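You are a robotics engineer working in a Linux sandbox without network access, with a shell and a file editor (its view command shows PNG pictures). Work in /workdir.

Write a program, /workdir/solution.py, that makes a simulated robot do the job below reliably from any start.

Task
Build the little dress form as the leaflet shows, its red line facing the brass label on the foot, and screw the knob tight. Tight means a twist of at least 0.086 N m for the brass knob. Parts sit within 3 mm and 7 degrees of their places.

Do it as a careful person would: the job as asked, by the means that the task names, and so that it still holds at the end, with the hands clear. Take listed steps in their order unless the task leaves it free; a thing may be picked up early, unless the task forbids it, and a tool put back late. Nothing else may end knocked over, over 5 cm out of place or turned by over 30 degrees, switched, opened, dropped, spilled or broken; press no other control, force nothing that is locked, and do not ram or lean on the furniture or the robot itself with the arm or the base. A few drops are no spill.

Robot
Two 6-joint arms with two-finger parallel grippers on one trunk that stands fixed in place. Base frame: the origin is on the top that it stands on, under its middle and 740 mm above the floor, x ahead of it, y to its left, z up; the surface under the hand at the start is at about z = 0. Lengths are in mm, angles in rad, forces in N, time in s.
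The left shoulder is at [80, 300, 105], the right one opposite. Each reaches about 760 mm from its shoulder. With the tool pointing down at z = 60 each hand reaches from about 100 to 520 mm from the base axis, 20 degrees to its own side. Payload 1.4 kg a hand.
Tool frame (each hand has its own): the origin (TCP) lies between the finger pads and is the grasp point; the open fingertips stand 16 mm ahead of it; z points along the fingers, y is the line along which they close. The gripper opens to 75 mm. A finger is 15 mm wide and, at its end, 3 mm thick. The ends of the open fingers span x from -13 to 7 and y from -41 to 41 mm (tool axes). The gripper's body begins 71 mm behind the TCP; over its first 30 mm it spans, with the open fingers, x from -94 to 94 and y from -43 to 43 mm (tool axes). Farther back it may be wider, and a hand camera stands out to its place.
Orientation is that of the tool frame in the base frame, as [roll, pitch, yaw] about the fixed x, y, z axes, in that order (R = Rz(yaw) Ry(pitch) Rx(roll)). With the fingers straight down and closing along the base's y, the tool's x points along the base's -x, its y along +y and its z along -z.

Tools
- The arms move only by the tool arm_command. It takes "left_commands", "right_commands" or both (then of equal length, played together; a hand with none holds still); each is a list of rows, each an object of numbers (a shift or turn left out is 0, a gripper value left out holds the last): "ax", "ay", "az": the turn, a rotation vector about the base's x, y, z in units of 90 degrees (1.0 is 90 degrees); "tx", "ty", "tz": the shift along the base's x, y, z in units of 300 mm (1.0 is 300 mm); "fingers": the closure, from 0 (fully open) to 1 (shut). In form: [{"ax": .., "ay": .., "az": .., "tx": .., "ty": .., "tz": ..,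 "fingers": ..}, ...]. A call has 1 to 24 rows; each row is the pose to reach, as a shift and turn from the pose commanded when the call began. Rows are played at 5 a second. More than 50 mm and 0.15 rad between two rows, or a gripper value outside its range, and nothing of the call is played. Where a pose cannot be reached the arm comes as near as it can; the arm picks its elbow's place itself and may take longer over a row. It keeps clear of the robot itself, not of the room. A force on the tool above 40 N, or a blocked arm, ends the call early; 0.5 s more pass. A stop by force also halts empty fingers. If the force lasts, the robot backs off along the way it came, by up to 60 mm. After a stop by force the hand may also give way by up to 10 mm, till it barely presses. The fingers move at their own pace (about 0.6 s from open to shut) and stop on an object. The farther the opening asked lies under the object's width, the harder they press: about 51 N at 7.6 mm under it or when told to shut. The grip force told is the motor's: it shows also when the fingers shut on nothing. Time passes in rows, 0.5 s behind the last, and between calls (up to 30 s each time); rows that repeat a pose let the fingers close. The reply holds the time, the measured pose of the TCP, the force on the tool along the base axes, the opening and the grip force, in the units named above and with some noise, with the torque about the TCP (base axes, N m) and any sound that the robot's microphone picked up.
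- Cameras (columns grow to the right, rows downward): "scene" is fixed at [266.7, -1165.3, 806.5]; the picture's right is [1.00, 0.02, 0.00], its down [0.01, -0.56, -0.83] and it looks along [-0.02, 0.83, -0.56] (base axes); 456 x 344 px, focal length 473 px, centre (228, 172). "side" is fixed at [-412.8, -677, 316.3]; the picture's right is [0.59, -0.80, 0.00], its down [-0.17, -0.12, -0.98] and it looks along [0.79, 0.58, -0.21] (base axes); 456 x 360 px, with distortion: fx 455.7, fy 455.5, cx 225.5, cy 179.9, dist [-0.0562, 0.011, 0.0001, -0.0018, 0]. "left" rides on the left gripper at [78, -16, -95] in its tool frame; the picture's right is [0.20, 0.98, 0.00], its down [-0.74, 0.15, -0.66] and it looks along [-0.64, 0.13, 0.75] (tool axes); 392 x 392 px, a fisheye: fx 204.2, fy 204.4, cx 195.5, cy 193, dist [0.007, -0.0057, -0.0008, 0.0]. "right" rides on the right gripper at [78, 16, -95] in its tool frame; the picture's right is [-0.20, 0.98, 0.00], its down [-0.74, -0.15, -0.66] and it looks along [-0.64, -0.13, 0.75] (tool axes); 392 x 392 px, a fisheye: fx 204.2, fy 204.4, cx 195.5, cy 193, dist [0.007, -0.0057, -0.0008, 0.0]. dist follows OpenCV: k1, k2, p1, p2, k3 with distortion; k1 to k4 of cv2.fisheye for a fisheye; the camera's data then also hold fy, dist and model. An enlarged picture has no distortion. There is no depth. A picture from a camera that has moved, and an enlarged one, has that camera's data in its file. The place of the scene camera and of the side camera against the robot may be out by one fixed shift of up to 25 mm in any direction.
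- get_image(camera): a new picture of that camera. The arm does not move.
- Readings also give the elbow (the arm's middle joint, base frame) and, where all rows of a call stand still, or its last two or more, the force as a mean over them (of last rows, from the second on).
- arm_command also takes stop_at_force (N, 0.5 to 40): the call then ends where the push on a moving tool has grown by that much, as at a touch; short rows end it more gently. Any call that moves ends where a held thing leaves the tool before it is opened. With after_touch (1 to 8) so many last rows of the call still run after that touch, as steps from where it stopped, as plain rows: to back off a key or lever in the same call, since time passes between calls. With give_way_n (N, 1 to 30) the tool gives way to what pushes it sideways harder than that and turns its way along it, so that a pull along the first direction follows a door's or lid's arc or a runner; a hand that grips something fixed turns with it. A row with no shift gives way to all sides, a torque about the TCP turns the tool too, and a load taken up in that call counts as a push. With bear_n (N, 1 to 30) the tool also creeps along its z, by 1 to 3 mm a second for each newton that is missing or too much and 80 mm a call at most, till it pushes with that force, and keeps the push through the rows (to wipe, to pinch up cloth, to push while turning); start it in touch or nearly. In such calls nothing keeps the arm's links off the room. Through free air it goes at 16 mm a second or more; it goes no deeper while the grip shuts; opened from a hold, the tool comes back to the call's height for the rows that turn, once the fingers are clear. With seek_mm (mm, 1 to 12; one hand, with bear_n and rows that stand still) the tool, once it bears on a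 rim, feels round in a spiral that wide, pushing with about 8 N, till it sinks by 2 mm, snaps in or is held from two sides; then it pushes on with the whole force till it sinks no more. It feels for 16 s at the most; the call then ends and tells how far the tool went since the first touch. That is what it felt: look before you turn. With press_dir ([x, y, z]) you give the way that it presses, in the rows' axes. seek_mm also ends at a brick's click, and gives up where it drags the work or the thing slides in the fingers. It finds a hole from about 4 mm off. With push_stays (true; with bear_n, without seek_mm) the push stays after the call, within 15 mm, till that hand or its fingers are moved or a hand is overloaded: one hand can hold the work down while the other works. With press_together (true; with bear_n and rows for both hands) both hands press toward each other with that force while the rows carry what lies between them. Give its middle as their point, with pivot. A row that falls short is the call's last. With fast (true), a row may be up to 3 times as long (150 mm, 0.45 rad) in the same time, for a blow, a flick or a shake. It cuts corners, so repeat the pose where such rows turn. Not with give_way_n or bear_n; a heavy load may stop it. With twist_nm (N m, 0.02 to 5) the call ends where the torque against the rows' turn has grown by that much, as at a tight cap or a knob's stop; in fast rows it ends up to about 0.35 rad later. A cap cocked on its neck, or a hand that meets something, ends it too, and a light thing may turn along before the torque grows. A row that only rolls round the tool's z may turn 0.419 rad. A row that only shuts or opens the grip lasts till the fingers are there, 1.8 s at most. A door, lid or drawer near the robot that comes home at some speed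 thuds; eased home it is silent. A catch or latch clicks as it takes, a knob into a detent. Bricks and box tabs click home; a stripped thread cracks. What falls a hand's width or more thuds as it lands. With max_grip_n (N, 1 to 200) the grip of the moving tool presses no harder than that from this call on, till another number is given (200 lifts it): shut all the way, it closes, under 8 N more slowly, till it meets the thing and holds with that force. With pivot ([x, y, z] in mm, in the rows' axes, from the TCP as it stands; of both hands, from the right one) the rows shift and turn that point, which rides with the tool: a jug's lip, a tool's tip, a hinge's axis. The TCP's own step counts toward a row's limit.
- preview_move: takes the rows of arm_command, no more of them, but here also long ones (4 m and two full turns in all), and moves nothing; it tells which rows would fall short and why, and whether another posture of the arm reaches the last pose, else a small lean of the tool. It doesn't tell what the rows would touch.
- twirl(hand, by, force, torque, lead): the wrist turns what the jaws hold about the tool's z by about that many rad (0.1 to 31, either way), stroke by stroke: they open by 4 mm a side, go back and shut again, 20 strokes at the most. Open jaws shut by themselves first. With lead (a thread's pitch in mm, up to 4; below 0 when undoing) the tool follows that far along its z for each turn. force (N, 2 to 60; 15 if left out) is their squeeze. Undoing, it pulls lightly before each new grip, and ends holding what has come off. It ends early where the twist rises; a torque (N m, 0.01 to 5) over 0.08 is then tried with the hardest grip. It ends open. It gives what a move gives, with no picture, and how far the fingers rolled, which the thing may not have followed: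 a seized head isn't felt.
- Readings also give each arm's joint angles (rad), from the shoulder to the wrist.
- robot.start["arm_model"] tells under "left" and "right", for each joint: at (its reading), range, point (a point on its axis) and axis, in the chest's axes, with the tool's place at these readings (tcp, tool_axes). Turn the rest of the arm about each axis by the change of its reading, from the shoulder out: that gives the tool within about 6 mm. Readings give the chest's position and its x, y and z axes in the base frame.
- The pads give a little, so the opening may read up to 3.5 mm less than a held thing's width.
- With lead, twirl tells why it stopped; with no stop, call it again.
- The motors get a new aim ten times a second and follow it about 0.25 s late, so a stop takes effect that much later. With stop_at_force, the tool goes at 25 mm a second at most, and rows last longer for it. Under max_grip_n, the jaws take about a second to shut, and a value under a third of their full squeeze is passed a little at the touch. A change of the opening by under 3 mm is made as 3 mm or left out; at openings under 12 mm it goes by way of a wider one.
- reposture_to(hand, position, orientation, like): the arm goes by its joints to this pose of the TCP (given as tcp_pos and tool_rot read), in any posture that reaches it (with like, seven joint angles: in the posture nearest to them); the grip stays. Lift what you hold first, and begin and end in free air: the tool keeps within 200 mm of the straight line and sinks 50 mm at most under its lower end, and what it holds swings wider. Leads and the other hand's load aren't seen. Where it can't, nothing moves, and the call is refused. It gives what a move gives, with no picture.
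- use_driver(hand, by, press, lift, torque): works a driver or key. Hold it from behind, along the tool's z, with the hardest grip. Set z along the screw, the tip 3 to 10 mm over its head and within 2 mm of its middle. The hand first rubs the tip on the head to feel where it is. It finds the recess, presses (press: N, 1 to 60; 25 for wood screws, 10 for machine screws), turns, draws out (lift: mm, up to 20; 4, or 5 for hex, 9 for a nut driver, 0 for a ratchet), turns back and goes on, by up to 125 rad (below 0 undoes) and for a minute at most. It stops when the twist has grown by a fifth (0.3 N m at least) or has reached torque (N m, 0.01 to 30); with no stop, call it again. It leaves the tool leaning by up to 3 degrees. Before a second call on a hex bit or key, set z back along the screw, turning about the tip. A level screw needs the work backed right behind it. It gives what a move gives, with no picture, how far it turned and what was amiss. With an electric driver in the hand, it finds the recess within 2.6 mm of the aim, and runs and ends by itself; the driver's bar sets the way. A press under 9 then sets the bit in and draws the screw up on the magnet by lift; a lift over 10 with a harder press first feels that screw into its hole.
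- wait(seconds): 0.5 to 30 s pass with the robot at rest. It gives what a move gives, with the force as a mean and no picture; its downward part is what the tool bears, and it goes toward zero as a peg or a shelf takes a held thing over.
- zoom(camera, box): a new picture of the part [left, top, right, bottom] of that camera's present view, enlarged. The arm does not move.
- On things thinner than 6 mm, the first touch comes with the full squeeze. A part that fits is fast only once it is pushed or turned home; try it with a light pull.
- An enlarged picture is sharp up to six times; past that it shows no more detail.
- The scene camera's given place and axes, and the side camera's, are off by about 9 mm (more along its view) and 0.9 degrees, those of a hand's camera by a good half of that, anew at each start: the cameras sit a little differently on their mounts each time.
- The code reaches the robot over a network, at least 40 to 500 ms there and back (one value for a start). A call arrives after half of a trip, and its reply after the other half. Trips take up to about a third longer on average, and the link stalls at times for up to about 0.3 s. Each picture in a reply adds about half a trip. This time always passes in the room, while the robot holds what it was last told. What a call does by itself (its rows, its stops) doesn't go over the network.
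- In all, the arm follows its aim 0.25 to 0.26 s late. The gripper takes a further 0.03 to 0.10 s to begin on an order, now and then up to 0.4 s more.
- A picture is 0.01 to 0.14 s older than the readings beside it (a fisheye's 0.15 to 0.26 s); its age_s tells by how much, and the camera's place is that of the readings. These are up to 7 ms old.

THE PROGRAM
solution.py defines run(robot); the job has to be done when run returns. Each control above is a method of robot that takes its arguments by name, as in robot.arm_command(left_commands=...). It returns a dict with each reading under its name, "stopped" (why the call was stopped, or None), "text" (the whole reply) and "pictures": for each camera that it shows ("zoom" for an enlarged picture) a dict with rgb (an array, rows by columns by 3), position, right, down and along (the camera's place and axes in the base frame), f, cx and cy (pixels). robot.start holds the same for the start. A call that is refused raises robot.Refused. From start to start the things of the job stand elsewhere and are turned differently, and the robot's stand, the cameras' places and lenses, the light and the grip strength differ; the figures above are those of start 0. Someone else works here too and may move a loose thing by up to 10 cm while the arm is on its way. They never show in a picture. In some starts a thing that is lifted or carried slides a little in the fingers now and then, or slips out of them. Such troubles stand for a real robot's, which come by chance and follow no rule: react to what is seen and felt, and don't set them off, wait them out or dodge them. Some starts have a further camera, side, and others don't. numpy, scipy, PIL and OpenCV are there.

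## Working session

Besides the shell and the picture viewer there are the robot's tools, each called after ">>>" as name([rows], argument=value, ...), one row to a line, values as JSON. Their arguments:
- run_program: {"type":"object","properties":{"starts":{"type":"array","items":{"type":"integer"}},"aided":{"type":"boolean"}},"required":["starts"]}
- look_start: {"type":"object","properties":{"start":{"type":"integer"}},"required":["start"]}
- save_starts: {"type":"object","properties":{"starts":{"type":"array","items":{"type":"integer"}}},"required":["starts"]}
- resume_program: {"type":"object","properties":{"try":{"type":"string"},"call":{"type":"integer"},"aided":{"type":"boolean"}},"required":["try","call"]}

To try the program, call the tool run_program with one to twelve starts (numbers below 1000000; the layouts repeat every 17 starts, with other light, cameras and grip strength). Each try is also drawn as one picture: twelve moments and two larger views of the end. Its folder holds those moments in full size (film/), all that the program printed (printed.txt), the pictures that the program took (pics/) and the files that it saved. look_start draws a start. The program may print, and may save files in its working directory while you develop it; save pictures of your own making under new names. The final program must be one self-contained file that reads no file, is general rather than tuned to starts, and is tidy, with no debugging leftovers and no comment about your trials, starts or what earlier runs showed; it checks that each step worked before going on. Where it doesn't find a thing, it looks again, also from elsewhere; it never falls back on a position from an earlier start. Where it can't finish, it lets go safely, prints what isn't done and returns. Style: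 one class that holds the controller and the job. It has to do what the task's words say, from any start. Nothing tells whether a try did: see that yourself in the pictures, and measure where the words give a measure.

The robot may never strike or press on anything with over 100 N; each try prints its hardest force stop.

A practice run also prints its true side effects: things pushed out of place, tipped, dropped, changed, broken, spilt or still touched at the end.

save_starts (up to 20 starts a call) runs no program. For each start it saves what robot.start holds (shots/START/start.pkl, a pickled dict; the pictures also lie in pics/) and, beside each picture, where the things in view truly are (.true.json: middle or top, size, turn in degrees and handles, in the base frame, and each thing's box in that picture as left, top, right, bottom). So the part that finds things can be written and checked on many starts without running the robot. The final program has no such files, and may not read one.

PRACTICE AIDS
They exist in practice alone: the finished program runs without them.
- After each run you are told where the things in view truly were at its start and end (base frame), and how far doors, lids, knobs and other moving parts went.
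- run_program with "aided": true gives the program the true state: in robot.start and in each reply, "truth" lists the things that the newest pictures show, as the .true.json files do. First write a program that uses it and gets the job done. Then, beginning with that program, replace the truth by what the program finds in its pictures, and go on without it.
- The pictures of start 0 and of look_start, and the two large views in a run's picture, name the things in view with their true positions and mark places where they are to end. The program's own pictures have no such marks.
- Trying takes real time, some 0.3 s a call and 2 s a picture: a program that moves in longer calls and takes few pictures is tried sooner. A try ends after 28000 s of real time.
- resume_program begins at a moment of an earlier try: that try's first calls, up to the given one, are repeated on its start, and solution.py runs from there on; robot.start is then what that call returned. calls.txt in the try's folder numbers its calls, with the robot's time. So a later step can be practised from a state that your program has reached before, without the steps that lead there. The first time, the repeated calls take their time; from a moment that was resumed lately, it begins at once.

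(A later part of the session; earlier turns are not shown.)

```bash
cd /workdir && cat src/c_shape.py
```

```text
# ---------------------------------------------------------------- shape models

def oval(power=2.0, count=40):
    """Unit outline of a superellipse; its last and first points lie either side of the front."""
    t = (np.arange(count) + 0.5) * 2 * np.pi / count - np.pi / 2
    c = np.c_[np.cos(t), np.sin(t)]
    return c / ((np.abs(c) ** power).sum(1) ** (1 / power))[:, None]


def oblong(bevel_x=1e-3, bevel_y=1e-3):
    """Unit outline of a rectangle with cut corners."""
    x, y = 1 - bevel_x, 1 - bevel_y
    return np.array([[x, -1], [1, -y], [1, y], [x, 1], [-x, 1], [-1, y], [-1, -y], [-x, -1]])


def loft(rings, paints, outline, creases=(), stripe=None):
    """A nearly convex solid through the rings, with one paint for each band from bottom to top."""
    rings = np.array([list(r) + [r[1], 0, 0][len(r) - 2:] for r in rings], float)
    ends = rings[[0, -1]] * [1, 1e-3, 1e-3, 1, 1]
    z, a, b, y, x = np.vstack([ends[0], rings, ends[1]]).T[:, :, None]
    grid = np.stack([x + a * outline[:, 0], y + b * outline[:, 1], z + 0 * outline[:, 0]], -1)
    rows, count = grid.shape[:2]
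    paints = [paints] * (rows - 1) if isinstance(paints, str) else paints
    paint = np.repeat([[PAINT[p]] for p in paints], count, axis=1)
    if stripe:
        grid[1:stripe + 1, [0, -1], 0] = 2, -2
        paint[1:stripe, -1] = PAINT['red']
    after = np.roll(grid, -1, 1)
    normals = np.cross(after[:-1] - grid[1:], after[1:] - grid[:-1]).reshape(-1, 3)
    index = np.arange(rows * count).reshape(rows, count)
    around = np.stack([index[1:-1], np.roll(index, -1, 1)[1:-1], index[:-2], index[1:-1]], -1).reshape(-1, 4)
    upward = np.stack([index[:-1], index[1:], np.roll(index, 1, 1)[:-1], index[:-1]], -1).reshape(-1, 4)
    edges = np.vstack([around, upward])
    points, paint = grid.reshape(-1, 3), paint.ravel()
    marked = paint[edges[:, 2]] != paint[edges[:, 3]]
    marked[:len(around)] |= np.isin(around[:, 0] // count - 1, creases)
    planes = ConvexHull(points).equations
    middle = (points.min(0) + points.max(0)) / 2
    return Record(points=points, normals=unit(normals), areas=np.linalg.norm(normals, axis=1) / 2, paints=paint,
                  centres=((grid[:-1] + grid[1:] + after[:-1] + after[1:]) / 4).reshape(-1, 3),
                  ends=edges[:, :2], faces=edges[:, 2:], marked=marked, middle=middle,
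                  half=points.max(0) - middle,
                  planes=planes[np.unique(np.round(planes * [12, 12, 12, 1]), axis=0, return_index=True)[1]],
                  radius=np.linalg.norm(points - middle, axis=1).max())


def part_shapes():
    """The solids that make up each part."""
    def tenon(z):
        return loft([(z, 10.95, 5.95), (z + 8.5, 10.95, 5.95), (z + 9.05, 10.35, 5.35)], 'wood', oblong(0.06, 0.1))

    def bored(hole, rings, paint, crease=True):
        return loft([(0, hole)] + rings + [(rings[-1][0], hole)], ['hole'] + [paint] * (len(rings) + 1) + ['hole'],
                    oval(2, 32), [len(rings)] if crease else [])

    shapes = {name: [loft(rings, ['cream'] * 3 + [paint] * 2, oval(2.39), stripe=4), tenon(rings[-1][0])]
              for name, (paint, rings) in SECTIONS.items()}
    shapes['foot'] = [loft([(0.3, 59.7), (15.5, 59.7), (16.4, 58.7), (19.5, 54.3)], 'iron', oval(2, 64)),
                      loft([(19.5, 4.82), (82.4, 4.82), (83, 4.2)], 'steel', oblong(0.1, 0.1)),
                      loft([(20.5, 22.4, 5.83, -41.65), (20.6, 22.4, 5.83, -41.65)], 'label', oblong())]
    shapes['ring'] = [bored(7.3, [(0, 24), (3.8, 26.85), (12.4, 27), (18, 23.1)], 'felt')]
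    shapes['sleeve'] = [loft([(0, 15.95), (4.9, 15.95), (8, 13.55)], 'brown', oval(2, 32)),
                        loft([(8, 13.55), (14, 15.9), (19, 16), (24, 15.4), (28, 13.55)], 'brown', oval(2, 32)),
                        loft([(28, 13.55), (30.9, 15.95), (36, 16), (36, 7.35)], ['brown'] * 4 + ['hole'],
                             oval(2, 32), [2])]
    shapes['plate'] = [loft([(0, 39.95, 26.95), (13, 39.95, 26.95)], 'brown', oval(2.39), [1]), tenon(13)]
    shapes['shoulder'] = [loft(SHOULDER, 'cream', oval(2.38), stripe=6),
                          loft([(31, 2.76), (69.9, 2.76), (70.5, 2.16)], 'steel', oval(2, 12))]
    shapes['neck'] = [bored(3.3, [(0, 14.85), (6, 13.8), (12, 13.2), (18, 13.1)], 'cream')]
    shapes['disc'] = [bored(3.25, [(0, 15.15), (8.5, 15.5), (9.9, 14.4)], 'brown', False)]
    shapes['knob'] = [loft([(0, 3.15), (0, 10.8), (15.5, 10.8), (16.8, 9.5)], ['hole'] + ['brass'] * 4, oval(2, 24)),
                      loft([(16.8, 2.9), (20.3, 7.1), (23, 7.2), (28, 2)], 'brass', oval(2, 16))]
    return shapes


def opening(width):
    """How far the jaws open to take something of that width."""
    return np.minimum(OPEN_GAP, width + 22)


def distance_to(solid, points):
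    """Roughly how far points (in its own frame) are from a solid."""
    offset, radius = np.abs(points - solid.middle), solid.half[:2].min()
    aside = np.linalg.norm((offset[..., :2] - solid.half[:2] + radius).clip(0), axis=-1) - radius
    above = offset[..., 2] - solid.half[2]
    return np.hypot(aside.clip(0), above.clip(0)) + np.maximum(aside, above).clip(max=0)


def filling(solid):
    """Balls that fill a solid."""
    lines = [np.linspace(-h, h, int(h / 9) + 1 + (h > 2)) for h in (solid.half - 8).clip(0)]
    points = solid.middle + np.stack(np.meshgrid(*lines), -1).reshape(-1, 3)
    return np.c_[points, np.full(len(points), 9)]


def hides(solid, eye, points, grow=-0.35):
    """Which of the points lie behind the solid, seen from the eye (all in its own frame)."""
    ray = points - eye
    t = np.clip(ray @ (solid.middle - eye) / (ray * ray).sum(1), 0, 1)
    near = np.linalg.norm(eye + t[:, None] * ray - solid.middle, axis=1) < solid.radius + max(grow, 0)
    hidden = np.zeros(len(points), bool)
    if near.any():
        slope = ray[near] @ solid.planes[:, :3].T
        cut = (grow - solid.planes[:, 3] - solid.planes[:, :3] @ eye) / np.where(slope == 0, 1e-9, slope)
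        hidden[near] = np.where(slope < 0, cut, 0).max(1) < np.where(slope >= 0, cut, 1).min(1).clip(max=1)
    return hidden


def edge_samples(solid, eye, spacing):
    """Points on the outline and the marked lines as seen from the eye, about `spacing` rad apart."""
    facing = (solid.normals * unit(eye - solid.centres)).sum(1)[solid.faces]
    rim = (facing[:, 0] > 0) != (facing[:, 1] > 0)
    chosen = np.flatnonzero(rim | (solid.marked & (facing.min(1) > 0.12)))
    a, b = solid.points[solid.ends[chosen, 0]], solid.points[solid.ends[chosen, 1]]
    run = np.r_[0, np.cumsum(np.linalg.norm(unit(a - eye) - unit(b - eye), axis=1))]
    stops = np.arange(spacing / 2, run[-1], spacing)
    k = np.searchsorted(run, stops) - 1
    share = ((stops - run[k]) / (run[k + 1] - run[k]))[:, None]
    edge = chosen[k]
    faces = np.where((facing[edge, 0] > 0)[:, None], solid.faces[edge], solid.faces[edge, ::-1])
    along = unit(b - a)[k]
    across = solid.centres[faces[:, 1]] - solid.centres[faces[:, 0]]
    across -= along * (across * along).sum(1, keepdims=True)
    return dict(point=a[k] + share * (b - a)[k], along=along,
                outward=unit(np.where(rim[edge, None], solid.normals[faces].sum(1), across)),
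                inner=solid.paints[faces[:, 0]], outer=np.where(rim[edge], -1, solid.paints[faces[:, 1]]))


# ---------------------------------------------------------------- pictures

def log_colour(rgb):
    return np.log(cv2.GaussianBlur(rgb.astype(np.float32), (0, 0), 0.6) + 8) @ OPPONENT.T


def as_picture(data, table):
    """A hand camera's picture with its lens, and its colours against the table's."""
    return Record(rgb=data['rgb'], colour=(log_colour(data['rgb']) - table).astype(np.float32),
                  focal=np.array([data['f'], data.get('fy', data['f'])]),
                  centre=np.array([data['cx'], data['cy']]) - 0.5, size=np.array(data['rgb'].shape[1::-1]),
                  lens=[*data['dist'][::-1], 1] if data.get('model') == 'fisheye' else None)


def project(picture, points):
    """Pixels of points given in the camera's frame."""
    if picture.lens is None:
        return points[..., :2] / np.maximum(points[..., 2:], 1) * picture.focal + picture.centre
    r = np.linalg.norm(points[..., :2], axis=-1, keepdims=True) + 1e-9
    t = np.arctan2(r, points[..., 2:])
    return points[..., :2] * t * np.polyval(picture.lens, t * t) / r * picture.focal + picture.centre


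def rays(picture, pixels):
    xy = (pixels - picture.centre) / picture.focal
    if picture.lens is None:
        return unit(np.c_[xy, np.ones(len(xy))])
    r = t = np.linalg.norm(xy, axis=1) + 1e-9
    for _ in range(4):
        t = r / np.polyval(picture.lens, t * t)
    return np.c_[xy * (np.sin(t) / r)[:, None], np.cos(t)]


def shows(picture, pixels, border=3):
    inside = ((pixels > border) & (pixels < picture.size - 1 - border)).all(-1)
    if picture.lens is not None:
        inside &= np.linalg.norm(pixels - picture.centre, axis=-1) < FISHEYE_RIM - border
    return inside


def sample(image, pixels):
    flat = pixels.reshape(len(pixels), -1, 2).astype(np.float32)
    found = cv2.remap(image, flat, None, cv2.INTER_LINEAR, borderMode=cv2.BORDER_REPLICATE)
    return found.reshape(pixels.shape[:-1] + image.shape[2:])


def misfit(colour, paint):
    """Squared distance of (n, m, 3) colours from one paint, or from n paints."""
    d = (colour - PAINT_MEAN[paint][..., None, :]) @ np.swapaxes(PAINT_WHITEN[paint], -1, -2)
    return (d * d).sum(-1)


def likeness(colour, paint):
    return 1 / (1 + (misfit(colour, paint) / 9) ** 3)


def find_edges(picture, edges, reach):
    """The likeliest edges along each normal: their offsets in pixels and their scores."""
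    gap = 3 if picture.lens is None else 2
    steps = np.arange(-reach - gap - 1, reach + gap + 2)
    side = edges.normal[:, None, ::-1] * [1, -1]
    line = edges.pixel[:, None] + steps[:, None] * edges.normal[:, None]
    colour = sum(sample(picture.colour, line + s * side) for s in (-1.2, 0, 1.2)) / 3
    first = likeness(colour, edges.inner)
    second = np.where((edges.outer < 0)[:, None], 1 - 0.7 * first, likeness(colour, edges.outer))
    light = np.exp(colour[..., :1] * 0.5)
    tone = np.concatenate([light * 2, colour[..., 1:] * light * [1.2, 1.6]], -1)
    slope = np.linalg.norm(tone[:, 2:] - tone[:, :-2], axis=-1)[:, gap - 1:1 - gap]
    left, mid, right = slope[:, :-2], slope[:, 1:-1], slope[:, 2:]
    score = (mid > left) * (mid >= right) * mid ** 2 / (mid ** 2 + 0.08 ** 2) * (mid > 0.03)
    score *= first[:, 1:-2 * gap - 1] * second[:, 2 * gap + 1:-1] * shows(picture, line[:, gap + 1:-gap - 1], gap + 1)
    offset = steps[gap + 1:-gap - 1] + 0.5 * (left - right) / np.minimum(left - 2 * mid + right, -1e-6)
    best = np.argsort(-score, axis=1)[:, :4]
    return np.take_along_axis(offset, best, 1), np.take_along_axis(score, best, 1)
```

```bash
cd /workdir && cat src/d_core.py
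```

```text
def finger_shape():
    """The finger on the tool's +y side, with its pad at y = 0."""
    return loft([(z, a, b, b, x) for z, a, b, x in FINGER], 'black', oblong())


class DressForm:
    """Holds the robot's controller and does the job with it."""

    def __init__(self, robot):
        self.robot = robot
        self.reading = robot.start
        self.shapes = part_shapes()
        self.finger = finger_shape()
        self.random = np.random.default_rng(0)
        self.poses = {}  # in the base frame, or in the tool's frame while held
        self.holder = {}
        self.hints = {}
        self.built = ['foot']
        self.cards = []  # (x of the front edge, lowest y, highest y) of what stands at the far side
        self.slots = {name: slice(54 + 6 * i, 60 + 6 * i) for i, name in enumerate(ORDER)}
        self.cov = np.zeros((54 + 6 * len(ORDER),) * 2)
        self.arms = {}
        for i, hand in enumerate(SIDES):
            angles = self.read_angles(hand) - JOINT_PLAY
            self.arms[hand] = Record(errors=ARM_MEAN.copy(), slot=slice(27 * i, 27 * i + 27), angles=angles,
                                     goal=angles, aim=angles, heading=np.ones(6), table=None,
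                                     lag=np.outer([-1, 1], JOINT_LAG + JOINT_PLAY))
            self.cov[self.arms[hand].slot, self.arms[hand].slot] = np.diag(ARM_SPREAD ** 2)
            # The readings are zeroed in the home posture: there the fingertips are where they are read.
            tool, jacobian = self.tool(hand)
            miss = (tool_at(hand, angles) - tool)[:3, 3] @ tool[:3, :3]
            self.update(jacobian[:3], np.eye(3), miss)

    # ------------------------------------------------------------ the belief

    def tool(self, hand, camera=False):
        """Where a tool (or its camera) truly is, and how that depends on the filter's state."""
        arm = self.arms[hand]
        nudges = ARM_SPREAD * 1e-3
        errors = arm.errors + np.vstack([0 * nudges, np.diag(nudges)])
        frames = true_tool(hand, arm.angles, errors)
        if camera:
            frames = frames @ true_mount(hand, errors)
        jacobian = np.zeros((6, len(self.cov)))
        jacobian[:, arm.slot] = step_of(inverse(frames[0]) @ frames[1:]).T / nudges
        return frames[0], jacobian

    def part(self, name):
        """Where a part is in the base frame, and how that depends on the filter's state."""
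        own = np.eye(len(self.cov))[self.slots[name]]
        if name not in self.holder:
            return self.poses[name], own
        tool, jacobian = self.tool(self.holder[name])
        return tool @ self.poses[name], own + adjoint(inverse(self.poses[name])) @ jacobian

    def update(self, jacobian, information, pull):
        """A Kalman step for a measurement in information form."""
        cross = self.cov @ jacobian.T
        gain = cross @ inverse(np.eye(len(pull)) + information @ jacobian @ cross)
        change = gain @ pull
        self.cov -= gain @ information @ cross.T
        self.cov = (self.cov + self.cov.T) / 2
        for arm in self.arms.values():
            arm.errors += change[arm.slot]
        for name in self.poses:
            self.poses[name] = self.poses[name] @ pose(change[self.slots[name]])

    def believe(self, name, frame, spread, jacobian=None):
        """Sets a part's pose anew; with a jacobian it shares the errors of what it was derived from."""
        slot = self.slots[name]
        jacobian = np.zeros((6, len(self.cov))) if jacobian is None else jacobian
        rows = jacobian @ self.cov
        self.cov[slot], self.cov[:, slot] = rows, rows.T
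        self.cov[slot, slot] = rows @ jacobian.T + np.diag(np.square(spread))
        self.poses[name] = frame

    def doubt(self, name, spread):
        self.cov[self.slots[name], self.slots[name]] += np.diag(np.square(spread))

    def angles_to(self, hand, tool):
        """The readings at which the tool truly has these poses."""
        errors = self.arms[hand].errors
        angles = angles_for(hand, inverse(stand_of(hand, errors)) @ tool @ inverse(pose(errors[WOBBLE])))
        return angles - bent_by(errors, angles - bent_by(errors, angles))

    # ------------------------------------------------------------ moving

    def read_angles(self, hand):
        tool = at(*self.reading[hand + '_tcp_pos'])
        tool[:3, :3] = Rotation.from_euler('xyz', self.reading[hand + '_tool_rot']).as_matrix()
        joints = np.array(self.reading[hand + '_joint angles'])[[0, 1, 3, 4, 5, 6]]
        return joints + np.nan_to_num(angles_for(hand, tool) - joints).clip(-0.005, 0.005) / 2

    def gap(self, hand):
        return self.reading[hand + '_finger_gap']

    def take_reading(self, reply):
        self.reading = reply
        for hand, arm in self.arms.items():
            angles = self.read_angles(hand) - JOINT_PLAY * arm.heading
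            moved = np.abs(angles - arm.angles).max()
            arm.angles = angles
            if moved > 0:
                keep = 0.8 * np.exp(-moved / 0.3)
                index = np.arange(len(self.cov))[arm.slot][WOBBLE]
                arm.errors[WOBBLE] *= keep
                self.cov[index] *= keep
                self.cov[:, index] *= keep
                self.cov[index, index] += (1 - keep ** 2) * ARM_SPREAD[WOBBLE] ** 2

    def send(self, hand, aims, fingers=None, **options):
        """Plays joint aims as rows, one each; returns whether they all were reached."""
        arm = self.arms[hand]
        for first in range(0, len(aims), 21):
            start, frames = tool_at(hand, arm.aim), tool_at(hand, np.array(aims[first:first + 21]))
            steps = np.c_[(frames - start)[:, :3, 3] / 300, step_of(frames @ inverse(start))[:, 3:] / (90 * DEG)]
            rows = [dict(zip(('tx', 'ty', 'tz', 'ax', 'ay', 'az'), step.tolist())) for step in steps]
            if fingers is not None:
                for row in rows:
                    row['fingers'] = float(fingers)
            self.take_reading(self.robot.arm_command(**{hand + '_commands': rows}, **options))
            arm.aim = aims[first + len(rows) - 1]
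            if self.reading['stopped'] or 'out of reach' in self.reading['text']:
                self.regain(hand)
                return False
        return True

    def regain(self, hand):
        """Makes the arm's command known again, as it is lost when a call ends early."""
        arm = self.arms[hand]
        arm.aim = arm.goal = arm.angles.clip(JOINT_LOW + 0.01, JOINT_HIGH - 0.01)
        tool = tool_at(hand, arm.aim)
        try:
            self.take_reading(self.robot.reposture_to(
                hand=hand, position=tool[:3, 3].tolist(), like=np.insert(arm.aim, 2, 0).tolist(),
                orientation=Rotation.from_matrix(tool[:3, :3]).as_euler('xyz').tolist()))
        except self.robot.Refused:
            pass

    def follow(self, hand, path, pace=40.0, rest=1, learn=True, **options):
        """Moves through joint angles at `pace` mm a row, aiming ahead of each joint by its friction."""
        arm = self.arms[hand]
        begin, aims = arm.goal, [arm.aim]
        for goal in self.between(hand, [arm.goal, *path], pace)[1:]:
            arm.heading = np.where((arm.goal - goal) * arm.heading > 0.0015, -arm.heading, arm.heading)
            arm.goal = np.where((goal - arm.goal) * arm.heading > 0, goal, arm.goal)
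            aim = arm.goal + np.where(arm.heading > 0, arm.lag[1], arm.lag[0])
            aims.append(aim.clip(JOINT_LOW + 0.005, JOINT_HIGH - 0.005))
        aims = self.between(hand, aims, 47)[1:]
        if not self.send(hand, aims + aims[-1:] * rest, **options):
            return False
        if learn:
            miss = (arm.goal - arm.angles).clip(-0.012, 0.012)
            shared = min(0.6, np.abs(arm.goal - begin).max() / 0.4)
            arm.lag += miss * np.where(np.outer([-1, 1], arm.heading) > 0, 1, shared)
            middle, width = arm.lag.mean(0), np.ptp(arm.lag, axis=0).clip(JOINT_LAG, 4 * JOINT_LAG)
            arm.lag = middle.clip(-0.03, 0.03) + np.outer([-0.5, 0.5], width)
            arm.goal = arm.goal - miss
        return True

    @staticmethod
    def between(hand, path, pace):
        """The path with enough joint angles put in for steps of at most `pace` mm."""
        dense = [path[0]]
        for a, b in zip(path, path[1:]):
            frames = tool_at(hand, np.linspace(a, b, 9))
            steps = step_of(inverse(frames[:-1]) @ frames[1:])
            length = 8 * np.linalg.norm(steps.reshape(-1, 2, 3) * [[1], [330]], axis=2).max()
            dense += list(np.linspace(a, b, int(length / pace) + 2)[1:])
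        return dense

    def line_to(self, hand, tool):
        """Joint angles along the straight way from where the tool is meant to be to that pose."""
        start = true_tool(hand, self.arms[hand].goal, self.arms[hand].errors)
        step = step_of(inverse(start) @ tool)
        count = int(max(np.linalg.norm(step[:3]) / 15, np.linalg.norm(step[3:]) / 0.08)) + 1
        return self.angles_to(hand, start @ pose(np.linspace(0 * step, step, count + 1)[1:]))

    def set_jaws(self, hand, gap, force=200):
        rows = 3 if force > 100 else 7 if force > 8 else 14
        return self.send(hand, [self.arms[hand].aim] * rows, np.clip(1 - gap / OPEN_GAP, 0, 1), max_grip_n=force)

    # ------------------------------------------------------------ looking

    def picture(self, hand, points=None):
        """A picture from a hand's camera: all of its view, or enlarged around points in the base frame."""
        arm = self.arms[hand]
        if points is None:
            data = self.robot.get_image(camera=hand)['pictures'][hand]
        else:
            pixels = project(arm.lens, carry(inverse(self.tool(hand, True)[0]), points))
            low, high = pixels.min(0).clip(0, arm.lens.size), pixels.max(0).clip(0, arm.lens.size)
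            half = np.clip((high - low).max() / 2 + 5, 33, 130)
            middle = ((low + high) / 2).clip(half, arm.lens.size - half)
            data = self.robot.zoom(camera=hand, box=[*(middle - half).tolist(), *(middle + half).tolist()])
            data = data['pictures']['zoom']
        return as_picture(data, arm.table)

    def blockers(self, hand, skip=None):
        """The solids that may hide things from a camera, each with its pose in the camera's frame."""
        back = inverse(self.tool(hand, True)[0])
        jaws = back @ self.tool(hand)[0]
        found = [(self.finger, jaws @ at(y=s * self.gap(hand) / 2) @ np.diag([1, s, 1, 1]), 1.5) for s in (1, -1)]
        for name in self.poses:
            if name != skip:
                frame = back @ self.part(name)[0]
                found += [(solid, frame, 0.3) for solid in self.shapes[name]]
        return [(solid, inverse(frame), grow) for solid, frame, grow in found]

    @staticmethod
    def unblocked(points, blockers):
        free = points[:, 2] > 15
        for solid, back, grow in blockers:
            free &= ~hides(solid, back[:3, 3], carry(back, points), grow)
        return free

    def edges(self, name, frame, picture, blockers, count):
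        """About `count` samples of a part's visible edges, for its pose in the camera's frame."""
        eye, solids = inverse(frame)[:3, 3], self.shapes[name]
        spacing = 9 * max(solid.radius for solid in solids) / np.linalg.norm(eye) / count
        for _ in range(2):
            found = []
            for solid in solids:
                samples = edge_samples(solid, eye, max(spacing, 1.5 / picture.focal[0]))
                free = np.ones(len(samples['point']), bool)
                for other in solids:
                    if other is not solid:
                        free &= ~hides(other, eye, samples['point'])
                found.append({key: value[free] for key, value in samples.items()})
            found = {key: np.concatenate([f[key] for f in found]) for key in found[0]}
            seen = carry(frame, found['point'])
            free = shows(picture, project(picture, seen), 5)
            free[free] = self.unblocked(seen[free], blockers)
            if not 2 < free.sum() < count / 2:
                break
            spacing *= max(0.2, free.sum() / count)
        if free.sum() < 12:
            return None
        edges = Record(**{key: value[free] for key, value in found.items()}, share=free.mean())
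        edges.pixel = project(picture, seen[free])
        slopes = np.stack([project(picture, seen[free] + 0.01 * axis) - edges.pixel for axis in frame[:3, :3].T], -1)
        normal = unit((slopes @ edges.along[..., None])[..., 0])[:, ::-1] * [1, -1]
        gradient = (normal[:, None] @ slopes)[:, 0] * 100
        sign = np.where((gradient * edges.outward).sum(1) < 0, -1, 1)[:, None]
        edges.normal = normal * sign
        edges.jacobian = np.c_[gradient, np.cross(edges.point, gradient)] * sign
        return edges

    def search(self, name, frame, cov, picture, blockers, tries=600):
        """The likeliest change of a part's pose by its colours alone, with its score from 0 to 1."""
        edges = self.edges(name, frame, picture, blockers, 70)
        if edges is None:
            return np.zeros(6), 0.0
        size = np.ptp(edges.pixel, axis=0).max()
        values, vectors = np.linalg.eigh(cov)
        root = vectors * np.sqrt(values.clip(0))
        mean, scatter = np.zeros(6), 1.3 * np.eye(6)
        for width in (0.09, 0.05, 0.03):
            draws = mean + self.random.normal(size=(tries, 6)) @ scatter
            draws[0] = mean
            pixels = project(picture, carry(frame @ pose(draws @ root.T), edges.point)).swapaxes(0, 1)
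            step = max(1.3, width * size) * edges.normal[:, None]
            inside, outside = sample(picture.colour, pixels - step), sample(picture.colour, pixels + step)
            beyond = np.where((edges.outer < 0)[:, None], 1 - likeness(outside, edges.inner),
                              likeness(outside, edges.outer))
            scores = (likeness(inside, edges.inner) * (0.3 + 0.7 * beyond)).mean(0)
            best = np.argsort(0.002 * (draws ** 2).sum(1) - scores)[:max(8, tries // 30)]
            mean = draws[best[0]]
            scatter = np.linalg.cholesky(np.cov(draws[best].T) * 0.7 + 1e-6 * np.eye(6)).T
        return root @ mean, scores[best[0]]

    def match(self, name, frame, cov, picture, blockers, change):
        """Fits a part's edges to a picture, starting from a change of its pose."""
        scale = 1.0 if picture.lens is None else 0.6
        for reach, blur in ((9, 3.5), (5, 1.8), (4, 1.1)):
            edges = self.edges(name, frame @ pose(change), picture, blockers, 260)
            if edges is None:
                return None
            offsets, scores = find_edges(picture, edges, max(3, int(reach * scale)))
            blur, start, rows = max(0.8, blur * scale), change, np.arange(len(offsets))
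            for _ in range(4):
                moved = edges.jacobian @ (change - start)
                weights = scores * np.exp(-0.5 * ((offsets - moved[:, None]) / blur) ** 2)
                best = weights.argmax(1)
                trust = weights[rows, best] / (weights.sum(1) + 0.08)
                weighted = edges.jacobian.T * trust / (2 * blur ** 2)
                information = weighted @ edges.jacobian
                pull = weighted @ (offsets[rows, best] + edges.jacobian @ start)
                change = cov @ np.linalg.solve(np.eye(6) + information @ cov, pull)
        return Record(change=change, information=information, pull=pull, edges=edges, trust=trust,
                      quality=(trust > 0.4).mean(), share=edges.share)

    def in_view(self, name, hand):
        """A part's pose in a camera's frame, and how that depends on the filter's state."""
        (camera, of_camera), (part, of_part) = self.tool(hand, True), self.part(name)
        frame = inverse(camera) @ part
        return frame, of_part - adjoint(inverse(frame)) @ of_camera

    def measure(self, name, hand, picture, least=0.55):
        """Measures a part in a picture.  True if it is there, False if not, None if it is out of sight."""
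        frame, jacobian = self.in_view(name, hand)
        cov, blockers = jacobian @ self.cov @ jacobian.T, self.blockers(hand, name)
        edges = self.edges(name, frame, picture, blockers, 70)
        if edges is None:
            return None
        unsure = np.sqrt(np.median(((edges.jacobian @ cov) * edges.jacobian).sum(1)))
        if edges.share < (0.25 if unsure > 3 else 0.05):
            return None
        starts = [np.zeros(6)] + ([self.search(name, frame, cov, picture, blockers)[0]] if unsure > 1.2 else [])
        fits = [fit for start in starts if (fit := self.match(name, frame, cov, picture, blockers, start))]
        fit = max(fits, key=lambda f: f.quality, default=None)
        if fit is None or fit.quality < least:
            return False if edges.share > 0.25 else None
        soften = inverse(np.eye(6) + fit.information * SHAPE_SPREAD ** 2)
        self.update(jacobian, soften @ fit.information, soften @ fit.pull)
        return True

    def look_at(self, hand, names, points=None):
        """Measures parts in one enlarged picture, which shows these points or else the whole parts."""
        if points is None:
            points = np.vstack([self.corners(name) for name in names])
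        picture = self.picture(hand, points)
        return [self.measure(name, hand, picture) for name in names]

    def corners(self, name, margin=4):
        points = np.vstack([solid.points for solid in self.shapes[name]])
        box = np.meshgrid(*zip(points.min(0) - margin, points.max(0) + margin))
        return carry(self.part(name)[0], np.stack(box, -1).reshape(-1, 3))
```

```bash
cd /workdir && cat src/e_plan.py
```

```text
    # ------------------------------------------------------------ finding free ways

    @staticmethod
    def other(hand):
        return 'left' if hand == 'right' else 'right'

    def balls(self, hand, angles, gap=OPEN_GAP, loaded=True):
        """Where the balls of an arm, and of what it holds, truly are at these readings."""
        errors = self.arms[hand].errors
        load = [np.c_[carry(self.poses[name], balls[:, :3]), balls[:, 3]] for name, holder in self.holder.items()
                if holder == hand and loaded for balls in map(filling, self.shapes[name])]
        middles, radii = arm_balls(hand, angles + bent_by(errors, angles), gap, load)
        return carry(stand_of(hand, errors), middles), radii

    def clearance(self, hand, angles, gap=OPEN_GAP, near=None, moved=None, partner=None):
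        """How far an arm stays from everything, for (n, 6) readings.

        `near` lists parts that the fingers are about to work on: they may then come close to those and
        to the table.  `moved` is a part to leave out, and `partner` the other arm's posture.
        """
        other = self.other(hand)
        read, radii = arm_balls(hand, angles, gap)
        least = np.minimum(ball_gaps(read[:, 11:], radii[11:], BODY_BALLS[:, :3], BODY_BALLS[:, 3]),
                           ball_gaps(read[:, 16:], radii[16:], read[:, 2:6], radii[2:6]))
        middles, radii = self.balls(hand, angles, gap, near is None)
        middles, radii = middles[:, 4:], radii[4:]
        beside = self.balls(other, self.arms[other].angles if partner is None else partner)
        least = np.minimum(least, ball_gaps(middles, radii, *beside) - 8)
        allowed = np.zeros(len(radii))
        if near is not None:
            allowed[-2 * len(FINGER_BALLS):] = 12
        gaps = middles[..., 2] + allowed
        for front, low, high in self.cards:
            ahead = np.maximum(0.94 * (front - middles[..., 0]) + 0.34 * middles[..., 2], middles[..., 2] - 275)
            aside = np.abs(middles[..., 1] - (low + high) / 2) - (high - low) / 2
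            gaps = np.minimum(gaps, np.hypot(ahead.clip(0), aside.clip(0)))
        for name, frame in self.poses.items():
            if name == moved or name in self.holder:
                continue
            close = ((middles - frame[:3, 3]) ** 2).sum(-1) < 170 ** 2
            local = carry(inverse(frame), middles[close])
            distance = np.min([distance_to(solid, local) for solid in self.shapes[name]], 0)
            if near is not None and name in near:
                distance += np.broadcast_to(allowed, close.shape)[close]
            gaps[close] = np.minimum(gaps[close], distance)
        return np.minimum(least, (gaps - radii).min(-1))

    def route(self, hand, goal):
        """Joint angles that lead to the goal through free air, or None."""
        start, gap = self.arms[hand].goal, self.gap(hand)
        ends = self.clearance(hand, np.array([start, goal]), gap)

        def free(a, b):
            """Whether the straight ways from the postures a to b are free; near the ends they may be tight."""
            way = a[..., None, :] + np.linspace(0, 1, 22)[:, None] * (b - a)[..., None, :]
            needed = np.minimum(16, np.min([end - 1.5 + 25 * np.linalg.norm(way - angles, axis=-1)
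                                            for end, angles in zip(ends, (start, goal))], 0))
            return (self.clearance(hand, way.reshape(-1, 6), gap).reshape(needed.shape) > needed).all(-1)

        if free(start, goal):
            return [goal]
        for spread in (0.15, 0.3, 0.5, 0.8):
            share = self.random.choice([0, 0.2, 0.5, 0.8, 1], (90, 1))
            stops = start + share * (goal - start) + spread * (self.random.normal(size=(90, 6)) - [0, 0.7, 0.5, 0, 0, 0])
            stops = stops[room_in_joints(stops) > 0.03]
            stops = stops[self.clearance(hand, stops, gap) > 16]
            if not len(stops):
                continue
            first, last = stops[free(start, stops)], stops[free(stops, goal)]
            ways = sorted(([a, b, goal] for a in first for b in last),
                          key=lambda way: np.linalg.norm(np.diff([start] + way, axis=0), axis=1).sum())
            for way in ways[:25]:
                if free(way[0], way[1]):
                    return way
        return None

    def travel(self, hand, goal):
        way = self.route(hand, goal) if room_in_joints(goal) > 0.01 else None
        return way is not None and self.follow(hand, way, rest=2)

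    def glide(self, hand, tool, pace=15.0, **options):
        """Moves the tool straight to a pose nearby."""
        way = self.line_to(hand, tool)
        return room_in_joints(way).min() > 0.005 and self.follow(hand, way, pace, **options)

    def park(self, hand):
        return np.abs(self.arms[hand].goal - PARKED).max() < 0.01 or self.travel(hand, PARKED)

    def settle(self, hand, tool):
        """Comes down onto a pose with every joint arriving from one side, which makes friction repeatable."""
        goal, above = self.angles_to(hand, at(z=[0, 6]) @ tool)
        heading = np.where(np.abs(goal - above) > 0.001, np.sign(goal - above), self.arms[hand].heading)
        back = goal - heading * np.maximum(np.abs(goal - above), 0.009)
        return room_in_joints(goal) > 0.005 and self.follow(hand, [back, back, back, goal], 4, rest=2)

    def rate(self, hand, tools, lifts, gaps, **options):
        """From 0 to 1: how well an arm can take these tool poses, each raised by each of the lifts."""
        angles = self.angles_to(hand, at(z=lifts) @ tools[..., None, :, :])
        score = ((room_in_joints(angles).min(-1) - 0.03) / 0.15).clip(0, 1)
        gaps = np.broadcast_to(gaps, score.shape)
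        for gap in np.unique(gaps):
            for i in range(len(lifts)):
                able = np.argwhere((score > 0) & (gaps == gap))
                for first in range(0, len(able), 400):
                    some = tuple(able[first:first + 400].T)
                    free = self.clearance(hand, angles[some][:, i], gap, partner=PARKED, **options)
                    score[some] = np.minimum(score[some], ((free - 1) / 10).clip(0, 1))
        return score * (1 - 0.05 * np.nan_to_num(np.abs(angles[..., 0, 4:] - JOINT_ZERO[4:]).sum(-1)))

    def viewpoint(self, hand, target, slopes, distances, prefer):
        """Readings from which the hand's camera has a free sight of a point, or None.

        `prefer` scores (n, 3) unit directions from the point toward the camera.
        """
        grid = np.meshgrid(np.arange(0, 360, 15) * DEG, slopes, distances, [-0.1, 0.15, 0.38], [-0.45, 0, 0.45])
        bearing, slope, distance, raised, aside = (g.ravel() for g in grid)
        toward = -pointing(bearing, 90 * DEG - slope)[:, :3, 2]
        tools = pointing(bearing + aside, 90 * DEG - slope - raised)
        eyes = target + toward * distance[:, None]
        tools[:, :3, 3] = eyes - tools[:, :3, :3] @ CAMERA_MOUNT[hand][:3]
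        angles = self.angles_to(hand, tools)
        score = (prefer(toward) - distance / 500 - 0.2 * np.abs(aside) - 0.2 * np.abs(raised - 0.15)
                 - 0.04 * np.abs(np.nan_to_num(angles) - self.arms[hand].goal).max(1))
        able = np.flatnonzero(room_in_joints(angles) > 0.06)
        middles, radii = self.balls(self.other(hand), self.arms[self.other(hand)].angles, loaded=False)
        line = eyes[able, None] + np.linspace(0, 0.85, 12)[:, None] * (target - eyes[able, None])
        sight = ball_gaps(line, np.linspace(0, 22, 12), middles[:-2 * len(FINGER_BALLS)], radii[:-2 * len(FINGER_BALLS)])
        able = able[sight > 0]
        able = able[np.argsort(-score[able])[:600]]
        able = able[self.clearance(hand, angles[able]) > 25] if len(able) else able
        return angles[able[0]] if len(able) else None

    # ------------------------------------------------------------ choosing grasps

    @staticmethod
    def grasps(name):
        """The ways to grip a part: the tool's poses in its frame, the widths, and how good they are."""
        z, y, width = GRIP[name]
        holds = [(z, y, width, yaw, 1) for yaw in ([0] if name in ROUND else [0, 180])]
        if name == 'shoulder':
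            holds += [(55, 0, 5.5, yaw, 0.55) for yaw in range(0, 360, 30)]
        elif name not in ROUND:
            holds += [(HEIGHT[name] + 11.5, 0, 21.9 if yaw % 180 else 11.9, yaw, 0.7) for yaw in (0, 90, 180, 270)]
        tilts = np.arange(-135, 136, 3) if name == 'knob' else np.arange(-45, 70, 3 if name in ROUND else 6)
        z, y, width, yaw, worth, tilt = np.array([(*hold, tilt) for hold in holds for tilt in tilts]).T
        return Record(tools=at(y=y, z=z) @ pointing(yaw * DEG, tilt * DEG) @ at(z=-9), widths=width,
                      worth=worth * (1 - 0.002 * np.abs(tilt - 33)))

    @staticmethod
    def spins(name, frame):
        """The turns about its own axis that leave a part the same, and the jaws level."""
        if name not in ROUND:
            return np.array([0, np.pi] if name == 'plate' else [0])
        if abs(frame[2, 2]) < 0.8:
            return np.arctan2(frame[2, 1], frame[2, 0]) + np.array([0, np.pi])
        return np.arange(0, 360, 15) * DEG

    def seat(self, name):
        """Where a part belongs, with the height of its peg's tip above that."""
        peg = PEG[name]
        height = sum(HEIGHT[n] for n in ORDER[ORDER.index(peg):ORDER.index(name)])
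        return self.poses[peg] @ at(z=height), PEG_TIP[peg] - height

    def rate_grasps(self, hand, name, frames, tools, widths, on_stack=False):
        """For each of (n, 4, 4) places of a part and each grasp: the score and the best spin."""
        spins = self.spins(name, frames[0])
        lifts = [0, self.seat(name)[1] + 12] if on_stack else [0, HOVER / 2, HOVER]
        score = self.rate(hand, frames[:, None, None] @ at(yaw=spins)[:, None] @ tools, lifts, opening(widths),
                          near=self.built[-2:] + [PEG[name]], moved=name)
        return score.max(1), spins[score.argmax(1)]

    def free_places(self, name):
        """Poses in which a part may be set down on the table as it rests now, the roomiest first."""
        spots = np.stack(np.meshgrid(np.arange(210, 451, 30), np.arange(-450, 451, 30), 15), -1).reshape(-1, 3)
        room = np.min([distance_to(self.shapes[n][0], carry(inverse(frame), spots)) for n, frame in self.poses.items()
                       if n != name and n not in self.holder], 0)
        room = np.minimum(room, 90 - np.hypot(spots[:, 0] - 330, spots[:, 1] / 3) / 10)
        chosen = []
        for i in np.argsort(-room):
            if room[i] > 58 and len(chosen) < 8 and all(np.linalg.norm(spots[i] - spot) > 85 for spot in chosen):
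                chosen.append(spots[i])
        lying = name == 'knob' and name not in self.holder and tilt_of(self.poses[name]) > 0.5
        yaws = np.arange(0, 360, 30) * DEG if lying or name not in ROUND else np.zeros(1)
        resting = at(z=GRIP[name][2] / 2, pitch=90 * DEG) if lying else np.eye(4)
        return np.array([at(*spot[:2], yaw=yaw) @ resting for spot in chosen for yaw in yaws])

    def plan(self, name):
        """The best next carry of a part: onto the stack, or to a place from where that is possible."""
        grasps, frame = self.grasps(name), self.poses[name]
        take, give, plans = {}, {}, []

        def propose(score, hand, k, place, turn):
            spin = take[hand][1][0, k]
            plans.append(Record(score=score, hand=hand, grip=at(yaw=spin) @ grasps.tools[k], width=grasps.widths[k],
                                place=place if place is None else place @ at(yaw=turn - spin)))

        for hand in SIDES:
            take[hand] = self.rate_grasps(hand, name, frame[None], grasps.tools, grasps.widths)
            give[hand] = self.rate_grasps(hand, name, self.seat(name)[0][None], grasps.tools, grasps.widths, True)
            score = np.minimum(take[hand][0][0], give[hand][0][0]) * grasps.worth
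            propose(score.max(), hand, score.argmax(), None, 0)
        places = self.free_places(name)
        if max(plan.score for plan in plans) < 0.5 and len(places):
            def through(hand, ends):
                """The score of each place with the best grasp that also suits the other end of the way."""
                ks = np.flatnonzero(ends > 0)
                ks = ks[np.argsort(-ends[ks] * grasps.worth[ks])][:40]
                if not len(ks):
                    return np.zeros((3, len(places)))
                score, turns = self.rate_grasps(hand, name, places, grasps.tools[ks], grasps.widths[ks])
                score = np.minimum(score, ends[ks]) * grasps.worth[ks]
                best = score.argmax(1)
                return score.max(1), ks[best], turns[range(len(places)), best]

            onward = np.max([through(hand, give[hand][0][0])[0] for hand in SIDES], 0)
            for hand in SIDES:
                first, ks, turns = through(hand, take[hand][0][0])
                score = 0.75 * np.minimum(first, onward) ** 0.8 * np.maximum(first, onward) ** 0.2
                i = score.argmax()
                propose(score[i], hand, int(ks[i]), places[i], turns[i])
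        best = max(plans, key=lambda plan: plan.score)
        return best if best.score > 0 else None
```

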